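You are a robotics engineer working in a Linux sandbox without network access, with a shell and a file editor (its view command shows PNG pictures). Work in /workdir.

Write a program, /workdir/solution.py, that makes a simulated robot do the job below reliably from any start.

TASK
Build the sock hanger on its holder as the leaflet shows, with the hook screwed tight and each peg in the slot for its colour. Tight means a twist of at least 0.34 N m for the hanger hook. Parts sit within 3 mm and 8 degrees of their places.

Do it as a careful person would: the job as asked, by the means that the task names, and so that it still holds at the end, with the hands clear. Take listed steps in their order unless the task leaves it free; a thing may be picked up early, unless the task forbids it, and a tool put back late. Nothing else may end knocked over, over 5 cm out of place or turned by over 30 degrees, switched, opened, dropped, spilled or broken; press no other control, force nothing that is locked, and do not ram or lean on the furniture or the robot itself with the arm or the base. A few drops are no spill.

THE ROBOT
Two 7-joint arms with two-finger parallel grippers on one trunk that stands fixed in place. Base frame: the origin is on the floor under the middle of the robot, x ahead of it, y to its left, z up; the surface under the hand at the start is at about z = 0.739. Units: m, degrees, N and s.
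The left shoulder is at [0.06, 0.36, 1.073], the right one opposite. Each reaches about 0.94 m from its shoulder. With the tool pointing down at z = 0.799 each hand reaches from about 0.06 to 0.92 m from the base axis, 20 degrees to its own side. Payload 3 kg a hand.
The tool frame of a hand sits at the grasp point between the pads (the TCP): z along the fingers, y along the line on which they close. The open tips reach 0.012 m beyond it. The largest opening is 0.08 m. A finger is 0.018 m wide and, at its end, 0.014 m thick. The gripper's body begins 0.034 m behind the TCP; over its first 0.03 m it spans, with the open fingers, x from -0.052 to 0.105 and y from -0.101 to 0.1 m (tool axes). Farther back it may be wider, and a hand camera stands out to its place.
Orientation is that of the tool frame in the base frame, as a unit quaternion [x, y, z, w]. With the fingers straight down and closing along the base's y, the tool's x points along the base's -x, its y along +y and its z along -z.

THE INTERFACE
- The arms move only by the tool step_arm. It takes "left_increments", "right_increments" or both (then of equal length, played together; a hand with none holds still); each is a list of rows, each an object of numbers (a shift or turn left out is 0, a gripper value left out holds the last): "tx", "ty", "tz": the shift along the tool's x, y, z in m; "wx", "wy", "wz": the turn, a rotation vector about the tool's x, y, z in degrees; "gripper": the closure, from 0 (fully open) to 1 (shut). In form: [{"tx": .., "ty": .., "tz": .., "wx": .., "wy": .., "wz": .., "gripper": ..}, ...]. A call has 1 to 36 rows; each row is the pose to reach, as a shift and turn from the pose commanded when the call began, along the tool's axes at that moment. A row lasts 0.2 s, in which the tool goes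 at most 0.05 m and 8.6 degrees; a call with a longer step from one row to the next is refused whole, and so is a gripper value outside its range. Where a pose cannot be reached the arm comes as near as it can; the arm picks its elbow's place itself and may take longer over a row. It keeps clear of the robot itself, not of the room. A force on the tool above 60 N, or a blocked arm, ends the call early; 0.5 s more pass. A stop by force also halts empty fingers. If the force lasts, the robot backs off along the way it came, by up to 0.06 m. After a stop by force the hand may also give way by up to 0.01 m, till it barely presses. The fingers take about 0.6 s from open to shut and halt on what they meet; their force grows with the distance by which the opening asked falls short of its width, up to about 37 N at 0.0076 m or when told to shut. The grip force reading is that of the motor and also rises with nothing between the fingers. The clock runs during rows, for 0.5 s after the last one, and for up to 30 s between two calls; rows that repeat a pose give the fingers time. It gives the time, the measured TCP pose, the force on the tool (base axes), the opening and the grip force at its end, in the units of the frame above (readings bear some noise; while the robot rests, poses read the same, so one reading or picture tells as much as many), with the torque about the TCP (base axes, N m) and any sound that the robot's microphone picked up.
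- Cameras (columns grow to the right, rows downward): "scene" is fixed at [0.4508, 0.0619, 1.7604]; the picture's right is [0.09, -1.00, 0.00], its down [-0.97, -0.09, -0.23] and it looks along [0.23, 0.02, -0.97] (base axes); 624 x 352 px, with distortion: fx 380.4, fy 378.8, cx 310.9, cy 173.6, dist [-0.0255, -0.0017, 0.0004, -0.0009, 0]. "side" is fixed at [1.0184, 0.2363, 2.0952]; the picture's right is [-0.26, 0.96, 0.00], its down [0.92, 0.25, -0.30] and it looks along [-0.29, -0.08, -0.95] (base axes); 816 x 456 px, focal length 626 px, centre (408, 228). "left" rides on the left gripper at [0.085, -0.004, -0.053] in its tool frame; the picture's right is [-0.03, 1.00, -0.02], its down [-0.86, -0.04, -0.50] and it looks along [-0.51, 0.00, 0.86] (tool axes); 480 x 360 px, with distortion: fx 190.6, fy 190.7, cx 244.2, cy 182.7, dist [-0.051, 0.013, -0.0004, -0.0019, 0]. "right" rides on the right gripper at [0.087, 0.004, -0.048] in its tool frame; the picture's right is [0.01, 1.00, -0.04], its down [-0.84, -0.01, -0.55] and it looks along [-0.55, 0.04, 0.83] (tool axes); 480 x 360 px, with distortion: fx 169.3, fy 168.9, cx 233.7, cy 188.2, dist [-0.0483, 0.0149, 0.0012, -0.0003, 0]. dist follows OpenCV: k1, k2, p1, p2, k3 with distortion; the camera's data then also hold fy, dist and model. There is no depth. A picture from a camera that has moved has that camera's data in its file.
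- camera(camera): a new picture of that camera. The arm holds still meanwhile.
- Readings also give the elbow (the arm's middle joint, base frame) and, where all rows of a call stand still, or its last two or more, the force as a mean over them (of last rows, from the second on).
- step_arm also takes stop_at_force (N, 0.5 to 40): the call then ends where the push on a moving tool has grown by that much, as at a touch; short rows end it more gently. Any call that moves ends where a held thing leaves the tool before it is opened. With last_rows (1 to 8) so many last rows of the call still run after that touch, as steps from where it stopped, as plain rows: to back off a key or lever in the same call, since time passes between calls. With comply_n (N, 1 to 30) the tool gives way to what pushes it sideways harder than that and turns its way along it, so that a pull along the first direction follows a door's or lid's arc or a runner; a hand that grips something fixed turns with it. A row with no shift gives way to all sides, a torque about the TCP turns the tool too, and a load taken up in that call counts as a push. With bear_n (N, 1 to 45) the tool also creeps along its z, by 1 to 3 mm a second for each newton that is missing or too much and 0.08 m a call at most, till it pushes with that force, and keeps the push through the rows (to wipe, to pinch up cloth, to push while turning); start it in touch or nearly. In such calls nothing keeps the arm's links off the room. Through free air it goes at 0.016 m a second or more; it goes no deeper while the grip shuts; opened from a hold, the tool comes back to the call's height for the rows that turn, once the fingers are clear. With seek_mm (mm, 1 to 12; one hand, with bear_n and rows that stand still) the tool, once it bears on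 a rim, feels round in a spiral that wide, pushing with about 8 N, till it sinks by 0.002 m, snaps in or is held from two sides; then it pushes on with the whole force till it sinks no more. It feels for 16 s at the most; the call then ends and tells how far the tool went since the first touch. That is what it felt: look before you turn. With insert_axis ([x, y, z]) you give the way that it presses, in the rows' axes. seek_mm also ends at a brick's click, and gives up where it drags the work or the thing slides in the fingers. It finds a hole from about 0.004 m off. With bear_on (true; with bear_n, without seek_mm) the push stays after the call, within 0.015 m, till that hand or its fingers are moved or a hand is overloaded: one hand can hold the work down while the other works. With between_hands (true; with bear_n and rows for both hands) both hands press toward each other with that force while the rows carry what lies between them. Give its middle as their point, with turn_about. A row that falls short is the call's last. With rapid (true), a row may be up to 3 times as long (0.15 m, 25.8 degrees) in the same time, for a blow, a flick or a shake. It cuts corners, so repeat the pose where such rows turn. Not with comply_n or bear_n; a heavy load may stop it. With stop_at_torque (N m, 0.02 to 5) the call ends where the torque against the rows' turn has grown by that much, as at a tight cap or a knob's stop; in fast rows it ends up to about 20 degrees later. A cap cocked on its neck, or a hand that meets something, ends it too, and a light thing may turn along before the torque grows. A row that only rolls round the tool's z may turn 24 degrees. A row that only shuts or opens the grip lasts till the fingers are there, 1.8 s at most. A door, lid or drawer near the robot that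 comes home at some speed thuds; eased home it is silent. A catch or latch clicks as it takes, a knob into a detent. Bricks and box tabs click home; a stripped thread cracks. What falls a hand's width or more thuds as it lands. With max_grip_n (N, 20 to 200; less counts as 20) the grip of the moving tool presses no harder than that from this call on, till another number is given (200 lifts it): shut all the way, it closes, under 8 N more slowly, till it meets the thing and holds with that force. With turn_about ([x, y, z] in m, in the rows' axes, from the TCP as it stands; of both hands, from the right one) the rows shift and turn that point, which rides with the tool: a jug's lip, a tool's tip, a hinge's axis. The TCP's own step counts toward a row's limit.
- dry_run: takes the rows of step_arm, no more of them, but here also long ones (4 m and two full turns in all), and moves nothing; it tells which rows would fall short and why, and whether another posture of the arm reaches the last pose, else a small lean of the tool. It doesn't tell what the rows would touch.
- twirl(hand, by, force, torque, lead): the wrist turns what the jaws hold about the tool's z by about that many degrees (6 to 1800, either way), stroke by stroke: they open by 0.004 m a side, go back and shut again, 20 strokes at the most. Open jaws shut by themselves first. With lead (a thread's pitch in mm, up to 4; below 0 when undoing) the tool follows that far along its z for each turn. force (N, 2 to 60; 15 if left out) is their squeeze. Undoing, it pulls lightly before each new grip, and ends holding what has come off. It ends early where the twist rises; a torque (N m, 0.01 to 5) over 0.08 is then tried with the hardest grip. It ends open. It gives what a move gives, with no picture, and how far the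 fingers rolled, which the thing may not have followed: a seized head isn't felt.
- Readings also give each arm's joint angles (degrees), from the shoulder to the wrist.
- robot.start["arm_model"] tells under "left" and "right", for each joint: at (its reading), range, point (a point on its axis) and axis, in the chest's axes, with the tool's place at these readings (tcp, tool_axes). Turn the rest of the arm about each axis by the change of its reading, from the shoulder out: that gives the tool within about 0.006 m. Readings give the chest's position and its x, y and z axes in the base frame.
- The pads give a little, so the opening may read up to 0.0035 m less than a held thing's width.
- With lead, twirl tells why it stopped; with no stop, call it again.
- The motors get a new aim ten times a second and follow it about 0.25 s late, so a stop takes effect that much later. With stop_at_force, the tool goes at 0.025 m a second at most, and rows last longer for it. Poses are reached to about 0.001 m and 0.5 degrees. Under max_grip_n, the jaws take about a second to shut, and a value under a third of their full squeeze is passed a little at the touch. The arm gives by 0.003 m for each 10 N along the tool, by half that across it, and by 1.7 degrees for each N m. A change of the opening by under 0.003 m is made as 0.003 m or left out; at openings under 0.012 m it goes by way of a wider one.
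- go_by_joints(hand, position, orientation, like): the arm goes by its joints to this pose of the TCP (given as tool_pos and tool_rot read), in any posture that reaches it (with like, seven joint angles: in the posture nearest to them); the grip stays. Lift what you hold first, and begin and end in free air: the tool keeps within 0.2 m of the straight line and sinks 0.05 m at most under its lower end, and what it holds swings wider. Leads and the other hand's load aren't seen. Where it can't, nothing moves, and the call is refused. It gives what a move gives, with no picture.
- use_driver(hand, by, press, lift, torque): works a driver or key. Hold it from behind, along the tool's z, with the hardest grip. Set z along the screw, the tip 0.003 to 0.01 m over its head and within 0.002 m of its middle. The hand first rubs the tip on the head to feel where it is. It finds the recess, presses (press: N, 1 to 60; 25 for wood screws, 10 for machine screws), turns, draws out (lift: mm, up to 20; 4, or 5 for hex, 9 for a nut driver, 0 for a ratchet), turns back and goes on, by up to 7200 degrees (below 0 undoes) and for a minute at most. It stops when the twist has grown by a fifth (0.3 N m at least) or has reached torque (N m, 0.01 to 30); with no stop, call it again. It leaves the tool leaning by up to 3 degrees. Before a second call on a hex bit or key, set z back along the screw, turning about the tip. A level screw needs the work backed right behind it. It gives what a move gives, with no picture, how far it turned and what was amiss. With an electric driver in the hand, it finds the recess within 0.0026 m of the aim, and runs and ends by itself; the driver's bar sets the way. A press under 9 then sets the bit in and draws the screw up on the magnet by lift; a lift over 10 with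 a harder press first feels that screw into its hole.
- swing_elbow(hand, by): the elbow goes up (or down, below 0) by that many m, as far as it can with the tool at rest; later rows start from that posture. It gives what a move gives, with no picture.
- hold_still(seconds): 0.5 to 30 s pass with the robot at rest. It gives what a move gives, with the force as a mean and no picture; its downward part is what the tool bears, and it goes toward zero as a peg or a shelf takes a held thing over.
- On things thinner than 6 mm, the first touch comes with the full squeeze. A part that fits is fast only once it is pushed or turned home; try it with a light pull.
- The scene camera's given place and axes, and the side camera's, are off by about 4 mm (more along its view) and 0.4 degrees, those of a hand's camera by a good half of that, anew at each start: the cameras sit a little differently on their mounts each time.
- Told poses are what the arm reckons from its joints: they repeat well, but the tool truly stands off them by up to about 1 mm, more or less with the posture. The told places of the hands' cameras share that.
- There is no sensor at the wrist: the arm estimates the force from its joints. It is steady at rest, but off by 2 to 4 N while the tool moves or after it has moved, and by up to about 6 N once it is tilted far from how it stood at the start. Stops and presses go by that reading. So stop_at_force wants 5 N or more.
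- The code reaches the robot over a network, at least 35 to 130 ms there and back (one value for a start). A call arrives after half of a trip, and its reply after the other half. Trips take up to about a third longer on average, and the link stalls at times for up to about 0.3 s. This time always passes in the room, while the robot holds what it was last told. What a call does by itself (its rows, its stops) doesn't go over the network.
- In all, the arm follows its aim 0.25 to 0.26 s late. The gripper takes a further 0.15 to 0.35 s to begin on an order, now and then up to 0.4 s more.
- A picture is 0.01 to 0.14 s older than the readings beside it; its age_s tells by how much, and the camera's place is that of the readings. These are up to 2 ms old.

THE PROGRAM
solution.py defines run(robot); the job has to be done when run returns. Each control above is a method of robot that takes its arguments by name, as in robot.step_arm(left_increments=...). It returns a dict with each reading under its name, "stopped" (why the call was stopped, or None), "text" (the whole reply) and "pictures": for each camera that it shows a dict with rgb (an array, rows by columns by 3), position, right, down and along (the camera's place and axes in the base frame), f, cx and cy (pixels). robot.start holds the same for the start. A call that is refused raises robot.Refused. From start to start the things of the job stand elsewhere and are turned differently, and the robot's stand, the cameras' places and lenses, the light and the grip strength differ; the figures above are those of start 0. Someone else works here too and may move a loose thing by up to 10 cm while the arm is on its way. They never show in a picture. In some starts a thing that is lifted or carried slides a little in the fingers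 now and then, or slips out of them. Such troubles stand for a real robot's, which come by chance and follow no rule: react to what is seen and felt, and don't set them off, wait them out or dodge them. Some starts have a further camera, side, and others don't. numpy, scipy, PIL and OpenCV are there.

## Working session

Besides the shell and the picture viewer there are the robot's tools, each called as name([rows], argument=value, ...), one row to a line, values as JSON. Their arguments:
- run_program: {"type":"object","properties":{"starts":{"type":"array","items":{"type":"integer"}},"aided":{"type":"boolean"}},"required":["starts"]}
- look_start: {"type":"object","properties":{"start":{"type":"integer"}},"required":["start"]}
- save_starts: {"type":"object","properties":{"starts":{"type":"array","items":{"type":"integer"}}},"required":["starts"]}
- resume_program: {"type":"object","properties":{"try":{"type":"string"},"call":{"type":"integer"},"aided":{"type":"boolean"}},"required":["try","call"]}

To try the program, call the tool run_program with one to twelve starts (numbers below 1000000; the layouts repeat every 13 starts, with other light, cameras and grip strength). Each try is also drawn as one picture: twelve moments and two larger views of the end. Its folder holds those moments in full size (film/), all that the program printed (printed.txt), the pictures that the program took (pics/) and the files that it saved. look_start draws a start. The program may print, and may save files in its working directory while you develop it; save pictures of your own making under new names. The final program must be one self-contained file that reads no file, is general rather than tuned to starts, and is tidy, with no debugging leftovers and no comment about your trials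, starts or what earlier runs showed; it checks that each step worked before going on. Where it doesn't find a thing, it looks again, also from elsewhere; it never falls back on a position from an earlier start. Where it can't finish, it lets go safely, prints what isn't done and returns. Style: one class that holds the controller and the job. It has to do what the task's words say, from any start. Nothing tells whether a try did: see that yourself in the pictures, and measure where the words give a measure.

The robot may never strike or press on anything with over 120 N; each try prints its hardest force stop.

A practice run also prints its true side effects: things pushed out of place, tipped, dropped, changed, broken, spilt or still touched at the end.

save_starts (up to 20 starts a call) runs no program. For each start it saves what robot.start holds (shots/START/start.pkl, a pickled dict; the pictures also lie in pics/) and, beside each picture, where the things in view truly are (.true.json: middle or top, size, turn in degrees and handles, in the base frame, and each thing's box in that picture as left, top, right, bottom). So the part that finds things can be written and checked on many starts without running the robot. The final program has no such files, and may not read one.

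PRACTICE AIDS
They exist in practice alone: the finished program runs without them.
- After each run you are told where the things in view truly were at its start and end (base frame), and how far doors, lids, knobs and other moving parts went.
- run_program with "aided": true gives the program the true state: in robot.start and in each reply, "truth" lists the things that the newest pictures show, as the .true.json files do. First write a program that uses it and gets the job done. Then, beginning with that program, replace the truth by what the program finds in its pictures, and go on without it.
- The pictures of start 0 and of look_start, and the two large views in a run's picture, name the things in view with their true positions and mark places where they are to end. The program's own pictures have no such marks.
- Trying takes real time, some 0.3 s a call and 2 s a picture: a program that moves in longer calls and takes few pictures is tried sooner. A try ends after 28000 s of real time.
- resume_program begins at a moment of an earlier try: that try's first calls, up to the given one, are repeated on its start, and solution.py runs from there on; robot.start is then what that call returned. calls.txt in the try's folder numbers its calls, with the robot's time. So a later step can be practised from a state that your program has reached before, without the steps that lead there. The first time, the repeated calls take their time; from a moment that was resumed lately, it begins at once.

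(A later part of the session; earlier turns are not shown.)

```bash
cd /workdir && grep -h -B1 "=slide" runs/042_*/log.txt | grep -v "^--" | sed 's/  */ /g' | paste - - | cut -c1-130; dev/ln 042_start109 1030 1050 170;  n=$(grep -n "put_back" runs/042_start113/log.txt | head -1 | cut -d: -f1); dev/ln 042_start113 $n $((n+45)) 170 | grep -v "stop_at_torque"
```

```text
 refit rack 0.90 n282 /30 d [ 17.2 -98.9 -0. ] [0. 0. 0.] (819.3 -365.8 748.0|y99.1 t0.0) 	 =slide False cpu2.7
 refit rack 0.88 n195 /30 d [ -0.1 -100.4 -0. ] [0. 0. 0.1] (674.1 -311.7 748.0|y84.5 t0.0) 	 =slide False 
 refit rack 0.42 n112 /30 d [0. 0. 0.] [0. 0. 0.] (674.3 -310.1 748.0|y84.4 t0.0) 	 =slide False 
 refit rack 0.32 n85 /30 d [0. 0. 0.] [0. 0. 0.] (674.3 -310.1 748.0|y84.4 t0.0) 	 =slide False 
 refit rack 0.39 n91 /30 d [0. 0. 0.] [0. 0. 0.] (674.3 -310.1 748.0|y84.4 t0.0) 	 =slide False 
 refit rack 0.45 n114 /30 d [0. 0. 0.] [0. 0. 0.] (674.3 -310.1 748.0|y84.4 t0.0) 	 =slide False 
 refit rack 0.93 n289 /30 d [-16.3 95.8 0. ] [ 0. -0. -0.1] (803.0 -270.0 748.0|y99.0 t0.0) 	 =slide True cpu2.3
 refit rack 0.95 n142 /30 d [-50.4 -84.1 -0. ] [0. 0. 2.6] (749.4 -299.2 734.5|y133.5 t0.0) 	 =slide False 
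 refit rack 0.99 n96 /30 d [-19.9 -36.8 -0. ] [-0. -0. 0.1] (590.0 -194.2 734.5|y90.5 t0.0) 	 =slide True 
 refit rack 0.99 n96 /30 d [18. 33.2 0. ] [-0. 0. -3.8] (609.1 -161.4 734.5|y90.4 t0.0) 	 =slide True 
 refit rack 1.00 n60 /30 d [48.1 80.5 0. ] [-0. -0. -2.1] (797.8 -218.2 734.5|y131.4 t0.0) 	 =slide True 
 refit rack 0.94 n215 /30 d [ 1.1 -102.3 -0. ] [-0. -0. -0.2] (652.3 -212.8 733.0|y108.0 t0.0) 	 =slide False 
 refit rack 0.92 n152 /30 d [-16.6 -97.5 -0. ] [-0. -0. -0.] (781.4 -210.3 733.0|y94.2 t0.0) 	 =slide False 
 refit rack 0.92 n76 /30 d [16.2 93. 0. ] [0. 0. 0.6] (799.2 -116.1 733.0|y94.2 t0.0) 	 =slide True 
 refit rack 0.99 n96 /30 d [ 6.9 95.6 0. ] [-0. -0. 4.8] (651.9 -120.2 733.0|y107.8 t0.0) 	 =slide True 
 refit rack 0.79 n176 /30 d [ 25.4 -66.9 -0. ] [-0. -0. -0.4] (686.8 -149.3 749.2|y104.6 t0.0) 	 =slide True 
 refit rack 0.84 n238 /30 d [ 13.6 -35.5 -0. ] [-0. 0. 0.] (824.6 -95.8 749.2|y89.2 t0.0) 	 =slide True cpu2.7
 refit rack 1.00 n60 /30 d [-9.2 27.9 0. ] [ 0. -0. -0.1] (814.6 -67.6 749.2|y89.2 t0.0) 	 =slide True 
 refit rack 0.78 n76 /30 d [-22.5 62.2 0. ] [ 0. -0. -0.1] (663.2 -86.8 749.2|y104.5 t0.0) 	 =slide True 
 refit rack 0.91 n169 /30 d [ 18.3 -98.9 -0. ] [ 0. -0. -0.2] (606.0 -406.1 731.1|y93.9 t0.0) 	 =slide False 
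 refit rack 0.84 n240 /30 d [51.1 -0.7 -0. ] [ 0. 0. -0.3] (882.2 -348.3 731.1|y79.6 t0.0) 	 =slide True cpu2.6
 refit rack 0.91 n168 /30 d [ -4.3 -29.5 -0. ] [ 0. 0. -0.1] (601.7 -435.6 731.1|y93.8 t0.0) 	 =slide True 
 refit rack 0.89 n163 /30 d [ 4.4 25.5 -0. ] [-0. 0. -0.1] (606.1 -410.0 731.1|y93.7 t0.0) 	 =slide True 
 refit rack 0.92 n262 /30 d [-46.5 1. -0. ] [0. 0. 0.1] (835.7 -347.3 731.1|y79.7 t0.0) 	 =slide True cpu2.4
 refit rack 0.92 n170 /30 d [-16.7 100.1 0. ] [-0. -0. 0.] (589.4 -309.9 731.1|y93.7 t0.0) 	 =slide True 
 refit rack 0.90 n218 /30 d [ -0.4 -70.2 -0. ] [-0. -0. 0.2] (603.7 -376.0 740.6|y74.0 t0.0) 	 =slide True 
 refit rack 0.90 n213 /30 d [ 1.5 66.7 0. ] [ 0. -0. -0.1] (605.2 -309.3 740.6|y73.9 t0.0) 	 =slide True 
 plan_slide rack/None(802.1 -266.9 748.0|y99.1 t0.0) (824.7 -394.9 748.0|y99.1 t0.0)
 =plan_slide move[0.0 right rack/None(802.1 -266.9 748.0|y99.1 t0.0) grip(0.0 0.0 88.1|y150.0 t180.0) end(824.7 -394.9 748.0|y99.1 t0.0) final=station] 
 =clearing_slide move[0.0 right rack/None(802.1 -266.9 748.0|y99.1 t0.0) grip(0.0 0.0 88.1|y150.0 t180.0) end(824.7 -394.9 748.0|y99.1 t0.0) final=station] 
 slide move[0.0 right rack/None(802.1 -266.9 748.0|y99.1 t0.0) grip(0.0 0.0 88.1|y150.0 t180.0) end(824.7 -394.9 748.0|y99.1 t0.0) final=station]
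 travel right (802.1 -266.9 876.0|y-110.9 t180.0) 0.06782
 #486 r 20r g68 [ 802.5 -266.3 888.1] F [-0.9, 0.6, 0.8] Tz 0.09 w68.0/0 t822 
 #487 r 3r {'saf': 12} [ 802.4 -266.4 874.9] F [-1.4, 1.1, 0.5] Tz 0.1 w68.0/0 t823 
 #488 r 8r {'saf': 7} [ 802.7 -266.5 840.1] F [-1.1, 0.7, 0.9] Tz 0.11 w68.0/0 t825 
 #489 r 6r {'saf': 7} [ 803.4 -266.5 835. ] F [-0.6, 1.0, 0.9] Tz -0.02 w68.0/0 t827 STOP r6 force
 bear_down right (802.1 -266.9 836.0|y-110.9 t180.0) 0
 =bear_down False 
 =press True 
 rub right [22]
 #490 r 20r {'bear_n': 10, 'insert_axis': [-0.0027809631881984876, 0.0005074458691109308, 0.9999960043632355]} [ 820.9 -364.2 835. ] F [-0.6, 3.5, 10.0] Tz 0.01 w68.0/0 t
 #491 r 1r [ 819.8 -364.9 835. ] F [0.6, 2.2, 4.4] Tz 0.07 w68.0/0 t833 
 #492 r 5r [ 819.3 -365.8 902.2] F [-0.1, 0.7, -0.6] Tz -0.07 w68.0/0 t834 
 PIC 56 right
 refit rack 0.90 n282 /30 d [ 17.2 -98.9 -0. ] [0. 0. 0.] (819.3 -365.8 748.0|y99.1 t0.0) 
 =slide False cpu2.7
 put_back move[5.3 left hook/teal(701.2 -98.3 819.6|y108.0 t0.0) grip(0.0 0.0 70.5|y-0.0 t180.0) end(701.2 -98.3 819.6|y108.0 t0.0) final=hook] (701.3 -98.2 890.1|y108.3 
 travel left (701.3 -98.2 980.1|y108.3 t180.0)
 #673 r 14r [ 549.8 -660.5 1058.9] F [0.1, 0.5, 0.0] Tz 0.08 w79.9/0 t1212 
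 #674 l 20r [699.5 -98. 979.6] F [0.8, 0.1, 0.0] Tz 0.08 w6.5/38 t1217 
 work_in left (701.3 -98.2 890.1|y108.3 t180.0)
 #675 l 18r {'saf': 7} [700.4 -97.7 900.1] F [0.4, -0.3, 0.4] Tz 0.14 w6.5/38 t1221 STOP r18 force
 bear_down left (701.3 -98.2 890.1|y108.3 t180.0) 0
 =bear_down False 
 =press False 
 rub left seek_mm=4
 #676 l 3r {'bear_n': 10, 'insert_axis': [-0.0016176344146222959, 0.0011757342840518045, 0.9999980004518982], 'seek_mm': 4} [700.6 -96.7 898.2] F [0.5, -2.2, 6.0] Tz 0.04
 #677 l 1r [700.4 -96.3 898.3] F [1.2, -3.2, 3.5] Tz 0.03 w6.5/38 t1240 
 #678 l 1r {'saf': 7} [700.6 -96.3 898.5] F [0.8, -2.2, 8.7] Tz 0.24 w6.5/38 t1240 
 #679 l 8r {'saf': 7} [700.4 -96.2 899. ] F [0.6, -1.9, 0.1] Tz 0.23 w6.5/38 t1242 STOP r4 force
 bear_down left (700.4 -96.3 890.1|y108.3 t180.0) 15
 #680 l 2r {'saf': 25} [700.5 -96.2 898.5] F [1.3, -2.1, 8.0] Tz 0.3 w6.5/38 t1243 
 #681 l 2r {'saf': 25} [699.3 -95.6 898.3] F [1.5, -2.8, 11.3] Tz 0.33 w6.5/38 t1244 
 #682 l 1r {'saf': 25} [699. -95.4 898.3] F [1.0, -2.5, 13.0] Tz 0.36 w6.5/38 t1244 
 #683 l 1r [698.9 -95.4 898.3] F [1.2, -2.2, 3.1] Tz 0.33 w6.5/38 t1245 
 =bear_down False 
 =press False 
 =work_in False 
 #684 l 1r g26 [698.9 -95.4 898.3] F [-0.5, -0.2, 0.3] Tz 0.26 w25.4/0 t1247 
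 #685 l 4r [697.7 -94.8 941.1] F [0.9, -0.3, 0.0] Tz 0.21 w25.4/0 t1248 
return_racks
 plan_slide rack/None(601.7 -435.6 731.1|y93.8 t0.0) (605.5 -409.0 731.1|y93.9 t0.0)
 =plan_slide move[0.0 right rack/None(601.7 -435.6 731.1|y93.8 t0.0) grip(0.0 0.0 88.6|y150.0 t180.0) end(605.5 -409.0 731.1|y93.9 t0.0) final=station] 
 slide move[0.0 right rack/None(601.7 -435.6 731.1|y93.8 t0.0) grip(0.0 0.0 88.6|y150.0 t180.0) end(605.5 -409.0 731.1|y93.9 t0.0) final=station]
 travel right (601.7 -435.6 859.7|y-116.2 t180.0) 0.06833
 #686 l 20r [ 551.5 660.4 1064.1] F [-0.7, -0.1, 0.1] Tz 0.03 w25.4/0 t1253 
 #687 r 8r g68 [ 601.7 -435.2 870.8] F [-1.3, 0.8, 1.8] Tz 0.16 w68.0/0 t1255 
 #688 r 3r {'saf': 12} [ 602. -435.5 859.7] F [-0.4, 2.4, 1.8] Tz 0.21 w68.0/0 t1257 
 #689 r 8r {'saf': 7} [ 602. -435.5 824.2] F [-0.3, 1.8, 0.5] Tz 0.16 w68.0/0 t1259 
 #690 r 6r {'saf': 7} [ 602.1 -435.6 819.2] F [-0.6, 1.2, 1.2] Tz 0.13 w68.0/0 t1261 STOP r6 force
 bear_down right (601.7 -435.6 819.7|y-116.2 t180.0) 0
 =bear_down False 
 =press True 
 rub right [(602.9 -430.3 819.2|y-116.2 t179.9),(603.6 -425.0 819.2|y-116.2 t179.9),(604.4 -419.7 819.2|y-116.2 t179.9),(605.2 -414.4 819.2|y-116.2 t179.9),(606.0 -409.1 
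 #691 r 8r {'bear_n': 10, 'insert_axis': [-0.0010564373650691387, 0.0016987032631509444, 0.999997999171657]} [ 606.8 -412.6 819. ] F [-2.0, -5.7, 11.7] Tz 0.16 w68.0/1 t1
 #692 r 1r [ 606.3 -409.5 819.1] F [-1.1, -1.4, 2.1] Tz 0.12 w68.0/0 t1264 
```

```bash
cd /workdir && dev/ln 042_start109 1328 1400 150 | grep -v "refit arm\|refit h"; echo ...; dev/ln 042_start109 1685 1775 150 | grep -v "refit arm\|refit h"; grep -n "above 60\|60 N" runs/042_start109/log.txt | cut -c1-250
```

```text
 inspect
 look_at [0.7416 0.0019 0.828 ] 0.22 0 -10
 travel right (716.6 1.9 968.5|y180.0 t180.0) 0.08
 #587 r 18r g80 [716.4 2.5 967.7] F [0.3, 1.5, 0.4] Tz 0.14 w79.9/0 t1060 
 PIC 81 right
=advance None cpu11.8
advance [4]
 make_room []
 =next_move move[67.0 left peg/yellow(739.8 -132.2 757.3|y-2.7 t86.0) grip(-3.9 -8.3 -30.7|y-47.3 t111.3) end(724.2 372.5 757.4|y120.0 t86.0) final=st
 travel left (735.4 -163.3 823.9|y-48.0 t152.4) 0.08
 #589 r 18r [ 550.4 -660.6 1059.8] F [-0.1, 0.6, 1.8] Tz 0.11 w79.9/0 t1072 
 #590 l 20r g80 [676.9 92.1 988.6] F [-0.1, 0.1, -1.1] Tz 0.21 w79.9/0 t1077 
 #591 l 12r g80 [ 735.7 -163. 887.6] F [1.0, 1.1, 1.2] Tz 0.08 w79.9/0 t1080 
 #592 l 13r {'saf': 12} [ 735.9 -163. 824. ] F [0.0, 0.0, -1.4] Tz 0.32 w79.9/0 t1083 
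 PIC 82 left
 refit peg 0.93 n81 /1 d [0.1 0.3 0. ] [ 0. -0.5 -0.1] (740.0 -131.9 757.3|y-2.7 t85.9) TRUE d[-0.2 0.5 -1.2] y177.0 t85
 inspect
 look_at [0.7417 0.0017 0.828 ] 0.22 0 -10
 travel left (716.7 1.7 968.5|y180.0 t180.0) 0.08
 #594 l 20r g80 [725.7 -77.7 958.8] F [1.0, -0.3, -1.7] Tz 0.02 w79.9/0 t1088 
 #595 l 14r g80 [716.4 2.1 968.2] F [-0.3, -0.7, -2.2] Tz 0.06 w79.9/0 t1092 
 PIC 83 left
=advance None cpu8.1
advance [4]
 make_room []
 =next_move move[67.0 left peg/yellow(740.0 -131.9 757.3|y-2.7 t85.9) grip(-3.9 -8.3 -30.7|y-46.8 t111.4) end(724.3 372.4 757.4|y120.0 t85.9) final=st
 travel left (735.5 -162.9 823.9|y-48.0 t152.4) 0.08
 #597 l 20r g80 [ 729.4 -112.3 953.9] F [0.3, 1.1, -0.5] Tz 0.05 w79.9/0 t1104 
 #598 l 12r g80 [ 734.9 -163. 889.1] F [0.0, 0.7, -1.1] Tz 0.22 w79.9/0 t1107 
 #599 l 13r {'saf': 12} [ 735.3 -162.6 823.8] F [1.0, -0.2, 0.1] Tz 0.3 w79.9/0 t1110 
 PIC 84 left
 refit peg 0.92 n80 /1 d [-0.2 0. 0. ] [-0.1 -0.6 -0. ] (739.8 -131.8 757.3|y-2.8 t85.9) TRUE d[-0.1 0.4 -1.2] y177.0 t85
 inspect
 look_at [0.7415 0.002 0.828 ] 0.22 0 -10
 travel left (716.5 2.0 968.5|y180.0 t180.0) 0.08
 #601 l 20r g80 [725.3 -77.5 958.3] F [0.1, -0.4, -2.5] Tz 0.12 w79.9/0 t1115 
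 #602 l 14r g80 [716.3 2.1 968.5] F [0.7, -2.1, -3.2] Tz 0.13 w79.9/0 t1118 
 PIC 85 left
...
=advance None cpu12.5
advance [4]
 make_room []
 =next_move move[20.3 left peg/yellow(744.2 353.6 756.9|y86.1 t86.1) grip(7.7 0.0 5.1|y-0.0 t135.0) end(656.1 -267.4 838.0|y84.5 t0.0) final=station] 
 travel left (743.1 349.1 824.9|y77.4 t138.9) 0.08
 #677 l 17r g80 [743.3 348.7 887.9] F [-0.4, 0.3, 1.2] Tz 0.12 w79.6/0 t1362 
 #678 l 13r {'saf': 12} [742.2 348.5 824. ] F [1.8, -1.1, -0.8] Tz 0.38 w79.6/0 t1365 
 PIC 105 left
 refit peg 0.95 n80 /1 d [ 0.4 -0. -0.1] [ 0.5 0.4 -0. ] (744.6 353.5 756.8|y78.3 t86.4) TRUE d[-0.3 -0.4 -1. ] y-103.0 t85
 #680 l 1r g30 [742.3 348.5 824.1] F [1.8, -1.1, -0.8] Tz 0.38 w30.2/0 t1366 
 #681 l 1r [743.1 348.3 804.2] F [-0.1, 0.3, -1.1] Tz 0.07 w30.2/0 t1367 
 #682 l 8r {'saf': 9} [743.1 349.1 764.9] F [0.0, 1.0, 0.6] Tz 0.23 w30.2/0 t1369 
 #683 l 1r g0 [743.1 349. 764.9] F [0.0, 1.1, 0.4] Tz 0.22 w16.9/67 t1371 
 #684 l 3r [742.9 348.9 789.5] F [-0.7, -0.4, -2.9] Tz -0.01 w16.9/67 t1372 
 travel left (656.8 -259.8 920.9|y84.5 t135.0)
 #685 l 20r [ 662.5 -221.3 946.2] F [1.0, 2.2, -1.8] Tz 0.13 w16.9/67 t1376 
 #686 l 3r [ 656.1 -259.7 920.6] F [0.8, -1.2, -1.7] Tz 0.16 w16.9/67 t1378 
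 PIC 106 left
 refit rack 0.83 n181 /1 d [ 0.3 1.7 -0. ] [ 0. 0. -0.1] (674.3 -310.1 748.0|y84.4 t0.0) 
 #688 l 2r [ 657. -258.9 920.4] F [0.4, -1.4, -1.9] Tz 0.11 w16.9/67 t1379 
 =aim (657.2 -258.1 843.2|y84.4 t135.0) 
 insert_peg move[20.3 left peg/yellow(656.2 -266.6 915.3|y84.0 t0.1) grip(7.7 0.0 5.1|y-0.0 t135.0) end(656.4 -265.7 838.0|y84.4 t0.0) final=station] 
 #689 l 13r {'saf': 7} [ 656.9 -257.6 856. ] F [-0.8, -2.2, 1.7] Tz 0.29 w16.9/67 t1382 
 bear_down left (657.2 -258.1 847.2|y84.4 t135.0) 15
 #690 l 2r {'saf': 25} [ 656.4 -256.8 850.8] F [-0.7, -2.2, -0.5] Tz 0.2 w16.9/67 t1383 
 #691 l 2r {'saf': 25} [ 657. -257.5 846.1] F [0.3, 0.2, 0.1] Tz 0.25 w16.9/67 t1384 
 #692 l 1r {'saf': 25} [ 657. -257.3 844.4] F [1.0, -0.7, 1.1] Tz 0.28 w16.9/66 t1385 
 =bear_down False 
 =insert_peg True 
 =insert True 
 =deliver True 
 #693 l 1r g30 [ 656.8 -257.4 843.9] F [0.2, -0.7, 0.0] Tz 0.28 w29.9/0 t1386 
 #694 l 4r [ 656.6 -257.3 888.9] F [1.1, -0.5, -0.6] Tz -0.15 w29.9/0 t1387 
 PIC 107 left
 height_in_place peg/yellow(656.2 -265.0 839.3|y84.1 t0.1) station view107
 refit rack 0.43 n67 /1 d [0. 0. 0.] [0. 0. 0.] (674.3 -310.1 748.0|y84.4 t0.0) 
 refit peg 0.80 n36 /18 d [ 0.1 -0.7 -16.2] [0. 0.1 0.2] (656.3 -265.7 823.0|y84.4 t0.0) TRUE d[-0.3 -0.3 -0.3] y-102.0 t0
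 =height_in_place -0.0009859 
 =sits True 
=advance None cpu3.8
advance [4]
 make_room []
 =next_move move[1.6 right peg/yellow(656.3 -265.7 824.0|y84.4 t0.0) grip(0.0 0.0 13.0|y-150.0 t180.0) end(702.7 43.4 835.9|y133.1 t0.0) final=yellow 
 travel right (656.3 -265.7 897.0|y-65.6 t180.0) 0.08
 #696 l 20r [ 579. 392.9 1027.5] F [1.3, -1.7, -0.7] Tz 0.06 w29.9/0 t1393 
 #697 l 7r [ 549.1 658.7 1061.2] F [1.2, 0.0, -2.7] Tz 0.05 w29.9/0 t1396 
 #698 r 15r g80 [ 656.6 -265. 896.5] F [-0.3, 0.2, -0.1] Tz 0.21 w79.9/0 t1399 
 PIC 108 right
 refit rack 0.34 n93 /1 d [0. 0. 0.] [0. 0. 0.] (674.3 -310.1 748.0|y84.4 t0.0) 
 =confirm False 
 look_at [ 0.6563 -0.2657 0.8066] 0.2 -45
 travel right (645.7 -255.1 929.8|y135.0 t180.0) 0.08
 #700 r 20r g80 [ 646.1 -255.4 930. ] F [-1.0, 0.7, 0.6] Tz 0.07 w79.9/0 t1404 
 PIC 109 right
 look_at [ 0.6563 -0.2657 0.8066] 0.2 45
 travel right (645.7 -276.3 929.8|y-135.0 t180.0) 0.08
 #702 r 12r g80 [ 646.4 -276.4 929.7] F [-0.9, 2.0, 1.0] Tz -0.09 w79.9/0 t1407 
 PIC 110 right
 refit rack 0.42 n199 /1 d [0. 0. 0.] [0. 0. 0.] (674.3 -310.1 748.0|y84.4 t0.0) 
 =confirm False 
 search peg/yellow(656.3 -265.7 824.0|y84.4 t0.0)
 look_at [ 0.6563 -0.2657 0.748 ] 0.3 -70
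 travel right (634.1 -204.6 957.8|y110.0 t180.0) 0.08
```

```bash
cd /workdir && ls src dev && wc -l src/*.py && cat src/p6*.py
```

```text
dev:
base.py
bd.py
bias.py
bm.py
bm2
bs.py
bundle.py
c1.py
cam.py
debug.py
drop.py
drop2.py
drop3.py
dry.py
e1.py
e2.py
e3.py
e4.py
early.py
ed.py
fe.py
fin.py
fk.py
h1.py
h2.py
h3.py
h4.py
h5.py
h6.py
h7.py
h8.py
h9.py
hp.py
lg
lib.py
ln
loose.py
m1.py
m2.py
m3.py
m4.py
mc.py
mc2.py
mc3.py
mc4.py
mont.py
ortho.py
pp.py
ps.py
room.py
rs.py
sb.py
setsize.py
sim.py
slide_test.py
slips.py
spin.py
sq.py
sqlog
st
sv.py
t1.py
t2.py
t3.py
t4.py
t5.py
t70.py
t74.py
t75.py
tl.py
tr.py
tw.py
u1.py
u2.py
u3.py
u4.py
u5.py
u6.py
u7.py
x.py
y.py
yaws.py

src:
p1_geom.py
p2_shapes.py
p3_vision.py
p4_find.py
p5_plan.py
p6_job.py
   152 src/p1_geom.py
   244 src/p2_shapes.py
   190 src/p3_vision.py
   454 src/p4_find.py
   350 src/p5_plan.py
   921 src/p6_job.py
  2311 total
# ------------------------------------------------------------------------------ the job

class HangerBuilder:
    """Drives the arms and builds the hanger."""

    def __init__(self, robot):
        self.robot = robot
        self.reading = robot.start
        self.mounts = {hand: np.eye(4) for hand in HANDS}
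        self.balances = {hand: np.ones(3) for hand in HANDS}
        self.table, self.scale = TABLE_HEIGHT, 1.0
        self.holder = self.leaflet = self.ground = None
        self.parts, self.seats, self.failed_moves, self.slid_racks = [], [], [], []
        self.load, self.free_hands, self.dead_ends = None, HANDS, 0
        self.aims = {hand: self.tool(hand) for hand in HANDS}

    # Moving

    def tool(self, hand):
        pose = shift(self.reading[hand + "_tool_pos"])
        pose[:3, :3] = Rotation.from_quat(self.reading[hand + "_tool_rot"]).as_matrix()
        return pose

    def opening(self, hand):
        return self.reading[hand + "_grip_width"]

    def play(self, hand, poses, opening=None, **options):
        """Runs the tool through the poses; tells whether nothing stopped it.

        The commanded pose is kept track of; only plain moves, which bear on nothing, correct it by the reading.
        """
        for first in range(0, len(poses), 20):
            some = poses[first:first + 20]
            rows = rows_for(self.aims[hand], some)
            if opening is not None:
                rows = [{**row, "gripper": float(np.clip(1 - opening / FULL_OPENING, 0, 1))} for row in rows]
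            self.reading = self.robot.step_arm(**{hand + "_increments": rows}, **options)
            if self.load and self.load.hand == hand:
                self.load.part.pose = self.tool(hand) @ self.load.in_tool
            followed = "stop_at_force" in options or "bear_n" not in options and self.arrived(hand, some[-1])
            if self.reading["stopped"] or not followed:
                self.aims[hand] = self.tool(hand)
                return False
            self.aims[hand] = blend(some[-1], self.tool(hand), 0 if options else 0.3)
        return True

    def go(self, hand, target, step=0.04, **options):
        return self.play(hand, route(hand, self.aims[hand], target, step), **options)

    def grip(self, hand, opening):
        return self.play(hand, [self.aims[hand]], opening)

    def hover(self, hand, pose, height):
        """A pose at least that far over another, where the hand may open wide."""
        heights = self.surroundings()[-1]
        return shift(max(height, lift_needed(hand, pose[None], FULL_OPENING, heights)[0] + 5 * MM) * Z) @ pose

    def height_over(self, hand, target):
        return self.tool(hand)[2, 3] - target[2, 3]

    def push(self, hand):
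        return self.reading[hand + "_ft_force"][2]

    def press(self, hand, target, force=0.0):
        """Lowers the tool until it touches, then pushes if a force is given; tells whether it reached the target."""
        free = self.height_over(hand, target) < 4 * MM or self.go(hand, shift(4 * MM * Z) @ target, 5 * MM, stop_at_force=7)
        for _ in range(3):
            if free and self.height_over(hand, target) > MM:
                deeper = shift(-(self.height_over(hand, target) + 6 * MM) * Z) @ self.aims[hand]
                free = self.go(hand, deeper, 2 * MM, stop_at_force=7)
        self.bear_down(hand, target, force)
        return self.height_over(hand, target) < 3.5 * MM

    def bear_down(self, hand, target, force):
        """Builds a push up in short strokes, and keeps it straight although the loaded arm gives outward.

        At the target, a held part only gets somewhat more than it took on the way. Tells whether it met a firm stop.
        """
        inward, needed = unit((posture(hand, target).shoulder - target[:3, 3]) * (1, 1, 0)), 0
        for _ in range(24):
            height, push = self.height_over(hand, target), self.push(hand)
            needed = push if height > 2 * MM or self.load is None else needed
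            stroke = min(5 * MM, GIVE_PER_NEWTON * (min(force, needed + 17) - push), height + 3 * MM)
            aim = shift(((self.aims[hand] - target)[2, 3] - stroke) * Z + GIVE_PER_NEWTON / 3 * (push + 3) * inward) @ target
            if stroke < 1.5 * MM or not self.go(hand, aim, 3 * MM, stop_at_force=25):
                break
        self.relax(hand)
        return push > needed + 8

    def relax(self, hand):
        """Takes the push off a tool that bears on something, and leaves it where it is."""
        if self.push(hand) > 5:
            self.go(hand, shift(-MM * Z) @ self.tool(hand))

    def rub(self, hand, poses=(), **options):
        """Bears down lightly while the tool runs through the poses or feels round for a hole."""
        down = -self.aims[hand][2, :3]
        self.play(hand, [self.aims[hand]] * 3 + list(poses), bear_n=10, insert_axis=down.tolist(), **options)
        self.aims[hand] = shift(-GIVE_PER_NEWTON * self.push(hand) * Z) @ self.tool(hand)
        self.relax(hand)

    def work_in(self, hand, target, force=0.0):
        """Presses the tool down to the target, feeling for the way where it catches; tells whether it got there."""
        if self.press(hand, target, force):
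            return True
        if self.load and not self.holding():
            return False
        self.rub(hand, seek_mm=4)
        return self.press(hand, shift((self.tool(hand) - target)[:3, 3] * (1, 1, 0)) @ target, max(force, 15))

    def others(self, *parts):
        return [other for other in self.parts if all(other is not part for part in parts)]

    def surroundings(self, *but):
        return relief(self.others(*but), self.table, self.scale)

    def path_to(self, hand, target):
        """Poses that lead to the target over everything that is in the way."""
        start, load = self.aims[hand], self.load if self.load and self.load.hand == hand else None
        heights = self.surroundings(load and load.part)[-1]
        line = np.array([start] + route(hand, start, target, 0.015))
        lifts = np.max([lift_needed(hand, line, opening, heights) for opening in (0.01, 0.045, FULL_OPENING)], 0)
        if load:
            points = np.vstack([apply(turn(Y, droop) @ load.in_tool, self.scale * part_points(load.part.kind))
                                for droop in (0, -DROOP, DROOP)])
            lifts = np.maximum(lifts, depth_in(heights, placed(line, points)).max(1))
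        level = (line[:, 2, 3] + lifts).max() + 0.025 if len(line) > 3 else 0
        corners = [start] + [shift(max(level - pose[2, 3], 0) * Z) @ pose for pose in (start, target)] + [target]
        legs = [route(hand, a, b) + [b] for a, b in zip(corners, corners[1:]) if not np.allclose(a, b)]
        return sum(legs, [])[:-1] or [target]

    def arrived(self, hand, target):
        distance, angle = gap(self.tool(hand), target)
        return distance < 5 * MM and angle < 3

    def is_parked(self, hand):
        return np.linalg.norm(self.tool(hand)[:3, 3] - PARKED * (1, SIDES[hand], 1)) < 0.03

    def park(self, hand):
        if not self.is_parked(hand):
            self.play(hand, self.path_to(hand, pointing_down(PARKED * (1, SIDES[hand], 1))))

    def straighten(self, hand):
        """Gives an arm its plain posture again if its elbow has wandered far to the side."""
        if abs(self.reading[hand + "_joint angles"][2]) > 55:
            self.park(hand)
            pose = dict(position=list(self.reading[hand + "_tool_pos"]), orientation=list(self.reading[hand + "_tool_rot"]))
            with suppress(self.robot.Refused):
                self.reading = self.robot.go_by_joints(hand=hand, like=PARKED_JOINTS, **pose)
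                self.aims[hand] = self.tool(hand)

    def travel(self, hand, target, opening=None):
        """Takes a hand to a pose in free air, with the other hand out of the way; an empty one feels its way down."""
        self.park(HANDS[hand == "left"])
        if self.load is None:
            self.straighten(hand)
        descent = 0 if self.load else max(self.table + CLEAR_HEIGHT - target[2, 3], 0)
        over = shift(descent * Z) @ target
        if not self.play(hand, self.path_to(hand, over), opening) and not self.reading["stopped"]:
            self.play(hand, self.path_to(hand, over), opening)
        if descent and self.arrived(hand, over):
            self.go(hand, target, 5 * MM, stop_at_force=12)
        return self.arrived(hand, target)

    # Looking

    def look(self, hand):
        picture = self.robot.camera(camera=hand)["pictures"][hand]
        return make_view(picture, hand, self.tool(hand), self.opening(hand), self.mounts[hand], self.balances[hand])

    def look_at(self, point, distance, yaw=0.0, pitch=0.0, hands=None):
        """A picture of a point from about that distance, with the tool turned about so."""
        options = np.array(list(product(range(-40, 41, 20), (-10, 0, 10, 20, 30), (20, 30, 40), (1, 1.25, 1.6, 2, 2.6))))
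        tools = np.array([pointing_down(point, yaw + more, lean)
                          @ shift(-CAMERA_IN_TOOL - times * distance * turn(Y, -angle)[:3, 2])
                          for more, lean, angle, times in options])
        prices = np.abs(options - (0, pitch, 30, 1)) @ (1 / 20, 1 / 10, 1 / 20, 6)
        maps, hands = self.surroundings(), hands or self.free_hands
        costs = np.array([prices + pose_costs(hand, shift(-0.02 * Z) @ tools, FULL_OPENING, maps)
                          + 2 * self.is_parked(hand) for hand in hands])
        number, best = np.unravel_index(costs.argmin(), costs.shape)
        if np.isfinite(costs.min()):
            self.travel(hands[number], tools[best], FULL_OPENING)
        return self.look(hands[number])

    def overview(self, attempt):
        """Pictures of the whole table, from somewhat other places at each attempt."""
        views = []
        for hand, x, y in OVERVIEW:
            if hand in self.free_hands:
                place = (x, y, 1.05) + 0.05 * np.sin(2 * attempt) * (X + Y)
                self.travel(hand, pointing_down(place, 0, -10), FULL_OPENING)
                views.append(self.look(hand))
        return views

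    def survey(self):
        """Finds the holder, calibrates the hand cameras on it and finds all other things."""
        views = []
        for attempt in range(3):
            views += self.overview(attempt)
            for hand in HANDS:
                self.balances[hand][:] = white_balance([view.rgb for view in views if view.hand == hand])
            if self.holder is None:
                views += self.calibrate(views)
            if self.holder is not None:
                self.parts = [self.holder] + find_racks(views, self.table, self.scale)
                self.leaflet = find_leaflet(views, self.table, self.scale, self.parts)
                pegs = [part for part in self.parts if part.kind == "peg"]
                tops = [colour_at(views, apply(peg.pose, MM * SIZE.head_height * Z)) for peg in pegs]
                if self.leaflet is not None and sum(top is not None for top in tops) == 12:
                    break
        else:
            raise RuntimeError("the holder, the racks or the leaflet can't be found")
        for peg, colour in zip(pegs, share_out_colours(tops)):
            peg.colour = colour
        self.parts.append(self.leaflet)
        missing = []
        for kinds, colour in ((["hub", "hook"], "teal"), (["arm"] * 4, "white")):
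            for part in find_loose(kinds, colour, views, self.table, self.scale, self.parts):
                self.parts.append(part)
                kinds.remove(part.kind)
            missing += [new_part(kind, self.holder.pose, colour) for kind in kinds]
        self.ground = table_top(self.parts, self.holder.pose[:3, 3], self.scale)
        for part in missing:
            self.search(part)

    def calibrate(self, views):
        """Measures the holder, the kit's scale and the cameras' mounts from close by."""
        found = fit_holder(holder_guesses(views), views)
        if found.share < 0.45:
            return []
        pose = found.holder.pose
        leaflet = find_leaflet(views, pose[2, 3], found.scale, [found.holder])
        self.parts = [part for part in (found.holder, leaflet) if part is not None]
        close = [self.look_at(apply(pose, 0.04 * Z), distance, SIDES[hand] * yaw, pitch, [hand]) for hand in HANDS
                 for distance, yaw, pitch in ((0.21, 45, 0), (0.21, 0, 20), (0.19, -45, 0), (0.21, -120, 0))]
        found = fit_holder([shift(lift * MM * Z) @ pose for lift in (-7, 0, 7)], views + close)
        if found.share > 0.55:
            self.holder, self.scale, self.table = found.holder, found.scale, found.holder.pose[2, 3]
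            for hand in HANDS:
                self.mounts[hand][:] = found.mounts[hand]
        return close

    def read_leaflet(self):
        for yaw in (0, 25, -25):
            order = read_plan(self.look_at(apply(self.leaflet.pose, PLAN_VIEW), 0.2, yaw, 15), self.leaflet)
            if order is not None:
                return order
        raise RuntimeError("the leaflet's colours can't be read")

    def lay_out(self, colours):
        """The seats of all parts, grouped in the leaflet's steps."""
        s, size = SIZE, self.scale * MM

        def seat(kind, colour, name, on, place, depth, yaw=0):
            local = turn(Z, yaw) @ shift(size * place)
            return new_place(local, on, size * depth, wants_push=kind == "peg", kind=kind, colour=colour, name=name)

        holder = new_place(self.holder.pose, part=self.holder)
        hub = seat("hub", "teal", "hub", holder, (s.socket_top - s.hub_bottom) * Z, s.hub_bottom)
        arm_place = (s.hub_hole_at - s.tenon_at) * X + s.arm_seat * Z
        arms = [seat("arm", "white", f"arm {n + 1}", hub, arm_place, s.hub_top - s.arm_seat, 90 * n) for n in range(4)]
        hook_height = s.arm_seat + s.arm_top
        hook = seat("hook", "teal", "hook", hub, hook_height * Z, s.stud_top - hook_height)
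        pegs = [[seat("peg", colour, f"{colour} peg of {arm.name}", arm,
                      (s.slot_first + slot * s.slot_pitch) * X + s.arm_top * Z, s.peg_length) for arm in arms]
                for slot, colour in enumerate(colours)]
< truncated lines 368-738 >
...]]) @ turn(Z, heading(hook.pose[:3, 0]))
        grip, caught = inverse(pose) @ self.aims[hand], False
        for stroke in range(22):
            by = max(SIDES[hand] * posture(hand, pose @ grip).roll + 100, 10)
            turns = [pose @ turn(Z, -angle) @ shift(-self.scale * THREAD_LEAD * angle / 360 * Z) for angle in range(int(by))]
            tools = [shift(-MM * Z) @ turned @ grip for turned in turns]
            if caught or (turns[-1] - seat)[2, 3] < 2 * MM:
                if self.tighten(hand, tools, np.median(idle_twists)):
                    return True
                caught = False
            else:
                caught = not self.play(hand, tools[::8], stop_at_torque=0.5)
                idle_twists += [] if caught else [self.twist(hand)]
            pose = shift(turns[-1][:3, 3]) @ turn(Z, heading(hook.pose[:3, 0]))
            grip = max((move.grip, move.grip @ turn(Z, 180)), key=lambda g: SIDES[hand] * posture(hand, pose @ g).roll)
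            load, self.load, hook.pose = self.load, None, pose
            self.grip(hand, 0.06)
            self.go(hand, pose @ grip)
            if stroke % 3 == 1 and self.refit([hook], [self.look(hand)], (0.3, 0.3, 3, 0, 0, 5)):
                pose = shift([*pose[:2, 3], hook.pose[2, 3]]) @ turn(Z, heading(pose[:3, 0]))
            if not self.go(hand, pose @ grip):
                break
            self.grip(hand, 0.0)
            self.load, load.in_tool = load, inverse(grip)
            if not self.holding():
                break
        return False

    def height_in_place(self, part, place, view):
        """How far over its place a picture shows the part, or None if it isn't there."""
        self.follow(place.on, [view])
        wanted = pose_of(place)
        if part.kind == "hook":
            wanted = shift(wanted[:3, 3]) @ turn(Z, heading(part.pose[:3, 0]))
        guesses = [shift(z * Z) @ wanted for z in np.arange(0, place.depth if part.kind == "peg" else MM, 4 * MM)]
        freedom = {"arm": (2, 2, 2, 0.3, 0.3, 3), "peg": (0.2, 0.2, 2, 0, 0, 0)}.get(part.kind, (0.2, 0.2, 2, 0, 0, 3))
        if not (self.refit([part], [view], freedom, guesses) and self.shows_colour(part, [view]) and is_upright(part)):
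            return None
        return part.pose[2, 3] - wanted[2, 3]

    def push_home(self, peg, place):
        """Presses on the middle of a peg's head with the tips of the shut fingers."""
        top = apply(pose_of(place), self.scale * MM * SIZE.head_height * Z)
        tools = np.array([pointing_down(top, yaw, pitch) @ shift(-TIP_EDGE * (np.sign(pitch), 1, 1))
                          for yaw, pitch in product(range(0, 360, 10), (0, -15, 15))])
        maps = self.surroundings(peg)
        costs = np.array([pose_costs(hand, tools, 0.0, maps) + self.is_parked(hand) for hand in HANDS])
        number, best = np.unravel_index(costs.argmin(), costs.shape)
        hand, target, place.wants_push = HANDS[number], tools[best], False
        above = self.hover(hand, target, place.depth + 0.012)
        if np.isfinite(costs.min()) and self.travel(hand, above, 0.0):
            self.work_in(hand, target, PUSH_FIT_FORCE)
            place.wants_push = abs(self.height_over(hand, target)) > 4.5 * MM
            self.go(hand, above, 0.015)

    def sits(self, part, place, view):
        """Tells whether the part is in its place, looking again if in doubt; a peg that may stand proud is pushed home."""
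        for yaw in (0, 60, -60, None):
            height = self.height_in_place(part, place, view)
            allowed = 2.5 * MM if part.kind != "peg" else 1.3 * MM if yaw == 0 else 2 * MM
            if height is not None and abs(height) < allowed and not place.wants_push:
                part.pose = levelled(shift(-height * Z) @ part.pose)
                return True
            if yaw is None:
                return False
            if place.on.part.kind == "arm" and (height is not None or yaw and self.follow(place.on, [view])):
                self.push_home(part, place)
            view = self.look_at(pose_of(place)[:3, 3], 0.16, yaw)

    def carry_out(self, move):
        """Takes a part to its place, and sees that it is there or else where it went; tells whether all went to plan."""
        hand, part = move.hand, move.part
        picked = self.pick(move)
        if not picked:
            self.failed_moves += [move] if picked is False else []
            return False
        done = part.kind == "hook" and move.place.on is not None and gap(part.pose, pose_of(move.place))[0] < 0.016
        if not done:
            self.lift_out(move)
            done = self.deliver(move)
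        if not done and self.grip(hand, 0.0) and self.holding():
            self.failed_moves.append(move)
            done = self.put_aside(move)
        place = move.place
        if done and part.kind == "hook" and place.on is not None:
            done = self.screw(move)
        self.let_go(move)
        if done and place.on is None and not move.rough:
            part.pose = pose_of(place)
        elif done and place.on is not None and self.sits(part, place, self.look(hand)):
            place.part = part
            part.carrier = place.on.part if part.kind == "peg" else None
        else:
            self.search(part)
            return False
        return True

    def inspect(self):
        """Sees that the hub and the arms are still in their seats, and looks for those that aren't."""
        hub, doubtful = self.seats[0], [seat for seat in self.seats[:5] if seat.part is not None]
        for yaw in (0, 50, -50) if doubtful else ():
            view = self.look_at(apply(self.holder.pose, 0.08 * Z), 0.22, yaw, -10)
            self.follow(hub.on, [view])
            shown = [seat for seat in doubtful if self.follow(seat, [view])]
            doubtful = [seat for seat in doubtful if not any(seat is other or seat is hub for other in shown)]
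            if not doubtful:
                return
        if self.seats[5].part is not None:
            raise RuntimeError("the hanger has come off its holder")
        lost = [seat.part for seat in doubtful]
        self.parts = self.others(*lost)
        for seat, part in zip(doubtful, lost):
            seat.part = None
            self.search(part)

    def square_up(self):
        """Lines the hub and the arms up with the holder; they all have some play. Tells whether they are square."""
        hub, *arms = self.seats[:5]
        extras = np.zeros(len(arms))
        for attempt in range(13):
            turns = np.array([heading((inverse(pose_of(hub) @ arm.local) @ arm.part.pose)[:3, 0]) for arm in arms])
            hub_turn = heading((inverse(pose_of(hub)) @ hub.part.pose)[:3, 0])
            error = max(np.abs(turns).max(), np.abs(turns - hub_turn).max() / 2.7)
            if attempt == 12 or error < 0.8 + 0.03 * attempt:
                return error < 1.5
            worst = np.abs(turns - hub_turn / 3).argmax()
            side = np.sign(hub_turn / 3 - turns[worst])
            self.swing(arms[worst], side * SOCKET_PLAY + extras[worst])
            extras[worst] += 0.7 * side
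            self.inspect()

    def swing(self, seat, beyond):
        """Leads an arm by a peg beyond its line and back onto it; clamped, it turns in the hub only at the hub's stop."""
        centre, grips, moves = pose_of(seat.on), firm_grips("peg", self.scale), []
        motions = [centre @ turn(Z, angle) @ seat.local @ inverse(seat.part.pose) for angle in (beyond, 0)]
        for peg in self.with_pegs(seat.part)[1:]:
            costs = holding_costs([peg.pose] + [motion @ peg.pose for motion in motions], grips, self.surroundings(peg)).max(0)
            costs += [[self.is_parked(hand) - 200 * gap(peg.pose, centre)[0]] for hand in HANDS]
            moves.append(cheapest_move(peg, grips, [(seat, np.eye(4))], costs[None]))
        move = min(moves, key=lambda move: move.cost)
        if np.isinf(move.cost):
            return
        target = shift(2 * MM * Z) @ move.part.pose @ move.grip
        for motion in motions if self.seize(move, target) else ():
            self.go(move.hand, motion @ target, 2 * MM, stop_at_force=20)
        self.let_go(move)

    def seize(self, move, target):
        """Shuts the fingers on a part of the hanger; tells whether they hold it."""
        hand = move.hand
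        if self.travel(hand, self.hover(hand, target, 0.05), move.opening) and self.reach_for(hand, target, move.opening):
            self.grip(hand, 0.0)
        return abs(self.opening(hand) - move.width) < 4 * MM

    def slide(self, move):
        """Slides a rack over the table; tells whether a picture shows it at the end of its way."""
        hand, rack, goal = move.hand, move.part, pose_of(move.place)
        target = rack.pose @ move.grip
        if self.travel(hand, self.hover(hand, target, 0.04), move.opening) and self.press(hand, target):
            self.rub(hand, route(hand, self.aims[hand], goal @ inverse(rack.pose) @ self.aims[hand], 6 * MM))
        self.go(hand, shift(0.07 * Z) @ self.aims[hand], 0.015)
        guesses = [blend(rack.pose, goal, share) for share in np.linspace(0, 1, 30)]
        shown = self.refit(self.with_pegs(rack), [self.look(hand)], (3, 3, 0, 0, 0, 3), guesses)
        return shown and gap(rack.pose, goal)[0] < 0.015

    def return_racks(self):
        """Slides the racks back the ways they came, or nearly so where the hand has no room for all of the way."""
        while self.slid_racks:
            rack, home = self.slid_racks.pop()
            for short in (3 * MM, 0.01, 0.02, 0.03):
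                move = self.plan_slide(rack, shift(short * unit((rack.pose - home)[:3, 3])) @ home)
                if np.isfinite(move.cost) and self.slide(move):
                    break
            else:
                print("A rack isn't back in its place.")

    def clear_way_to(self, part, seats):
        """Slides a rack away from a part that can't be taken, or else lifts the hanger; tells whether either was done."""
        move = self.clearing_slide(part)
        if move is None:
            return part.kind == "peg" and self.fetch(part, seats)
        self.slid_racks.append((move.part, move.part.pose))
        return self.slide(move)

    @contextmanager
    def without_hanger(self, hand):
        """Reckons for a while without the hanger and without the hand that holds it."""
        hanger = [seat.part for seat in self.seats if seat.part is not None]
        self.parts, self.free_hands = self.others(*hanger), [other for other in HANDS if other != hand]
        try:
            yield
        finally:
            self.parts, self.free_hands = self.parts + hanger, HANDS

    def fetch(self, peg, seats):
        """Brings out a peg that the hanger hems in while the other hand holds the hanger; tells whether that was tried."""
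        def way_aside():
            return min(self.plan(peg, seats, aside=True), key=lambda move: move.cost)

        place, hook, where = self.seats[5], self.seats[5].part, peg.pose
        grips, ends = firm_grips("hook", self.scale), [(place, inverse(pose_of(place)) @ hook.pose)]
        costs = ending_costs(ends, grips, self.surroundings(hook)) + fitting_costs("hook", ends, grips)
        for hand in HANDS:
            lift = cheapest_move(hook, grips, ends, np.where([[other == hand] for other in HANDS], costs, np.inf))
            with self.without_hanger(hand):
                if np.isfinite(lift.cost) and np.isfinite((move := way_aside()).cost):
                    break
        else:
            return False
        if not self.seize(lift, hook.pose @ lift.grip):
            self.let_go(lift)
            return False
        seated = self.aims[hand]
        self.go(hand, shift(HANGER_LIFT * Z) @ seated, 0.012)
        with self.without_hanger(hand), suppress(RuntimeError):
            for _ in range(4):
                self.carry_out(move)
                if gap(peg.pose, where)[0] > 0.08 or np.isinf((move := way_aside()).cost):
                    break
        self.put_back(lift, seated)
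        return True

    def put_back(self, lift, seated):
        """Seats the hanger on its holder again and makes sure that the hook, by which it hung, is still tight."""
        hand = lift.hand
        self.load = Record(move=lift, part=lift.part, hand=hand, in_tool=inverse(lift.grip))
        self.travel(hand, shift(HANGER_LIFT * Z) @ seated)
        tight = self.work_in(hand, seated) and self.holding() and self.screw(lift)
        self.let_go(lift)
        if not (tight and self.sits(lift.part, lift.place, self.look(hand))):
            raise RuntimeError("the hanger isn't back on its holder")
        self.inspect()

    # The job

    def advance(self, step):
        """Makes one move toward filling the seats of a step of the leaflet."""
        kind, colour, empty = step[0].kind, step[0].colour, [seat for seat in step if seat.part is None]
        move = self.next_move(empty)
        if move is None:
            loose = sorted(self.loose_parts(kind, colour), key=lambda part: part.carrier is not None)
            missing = len(loose) < len(empty)
            doubtful = new_part(kind, self.holder.pose, colour) if missing else loose[0]
            self.dead_ends += 1
            go_on = self.dead_ends <= MOST_DEAD_ENDS
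            if not (go_on and (not missing and self.clear_way_to(doubtful, empty) or self.search(doubtful))):
                raise RuntimeError(f"no {colour} {kind} can be brought to its seat")
        elif not self.carry_out(move) or all(seat.part is not None for seat in step):
            self.inspect()

    def build(self):
        self.survey()
        steps = self.lay_out(self.read_leaflet())
        self.seats = sum(steps, [])
        for _ in range(MOST_MOVES):
            open_steps = [step for step in steps if any(seat.part is None for seat in step)]
            if not open_steps:
                break
            self.advance(open_steps[0])
        else:
            raise RuntimeError("too many moves went wrong")
        self.return_racks()
        if not self.square_up():
            raise RuntimeError("the arms don't line up with the holder")

    def work(self):
        """Builds the hanger as far as that can be done, and ends with the hands empty and clear."""
        try:
            self.build()
        except (RuntimeError, self.robot.Refused) as trouble:
            empty = ", ".join(seat.name for seat in self.seats if seat.part is None) if self.seats else "all"
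            print(f"The hanger isn't finished: {trouble}. Parts not in place: {empty or 'none'}.")
            if self.load is not None:
                move = self.load.move
                if gap(move.part.pose, pose_of(move.place))[0] > move.place.depth + 3 * MM:
                    self.put_aside(move)
                self.let_go(move)
            self.return_racks()
        for hand in HANDS:
            self.park(hand)


def run(robot):
    HangerBuilder(robot).work()
```

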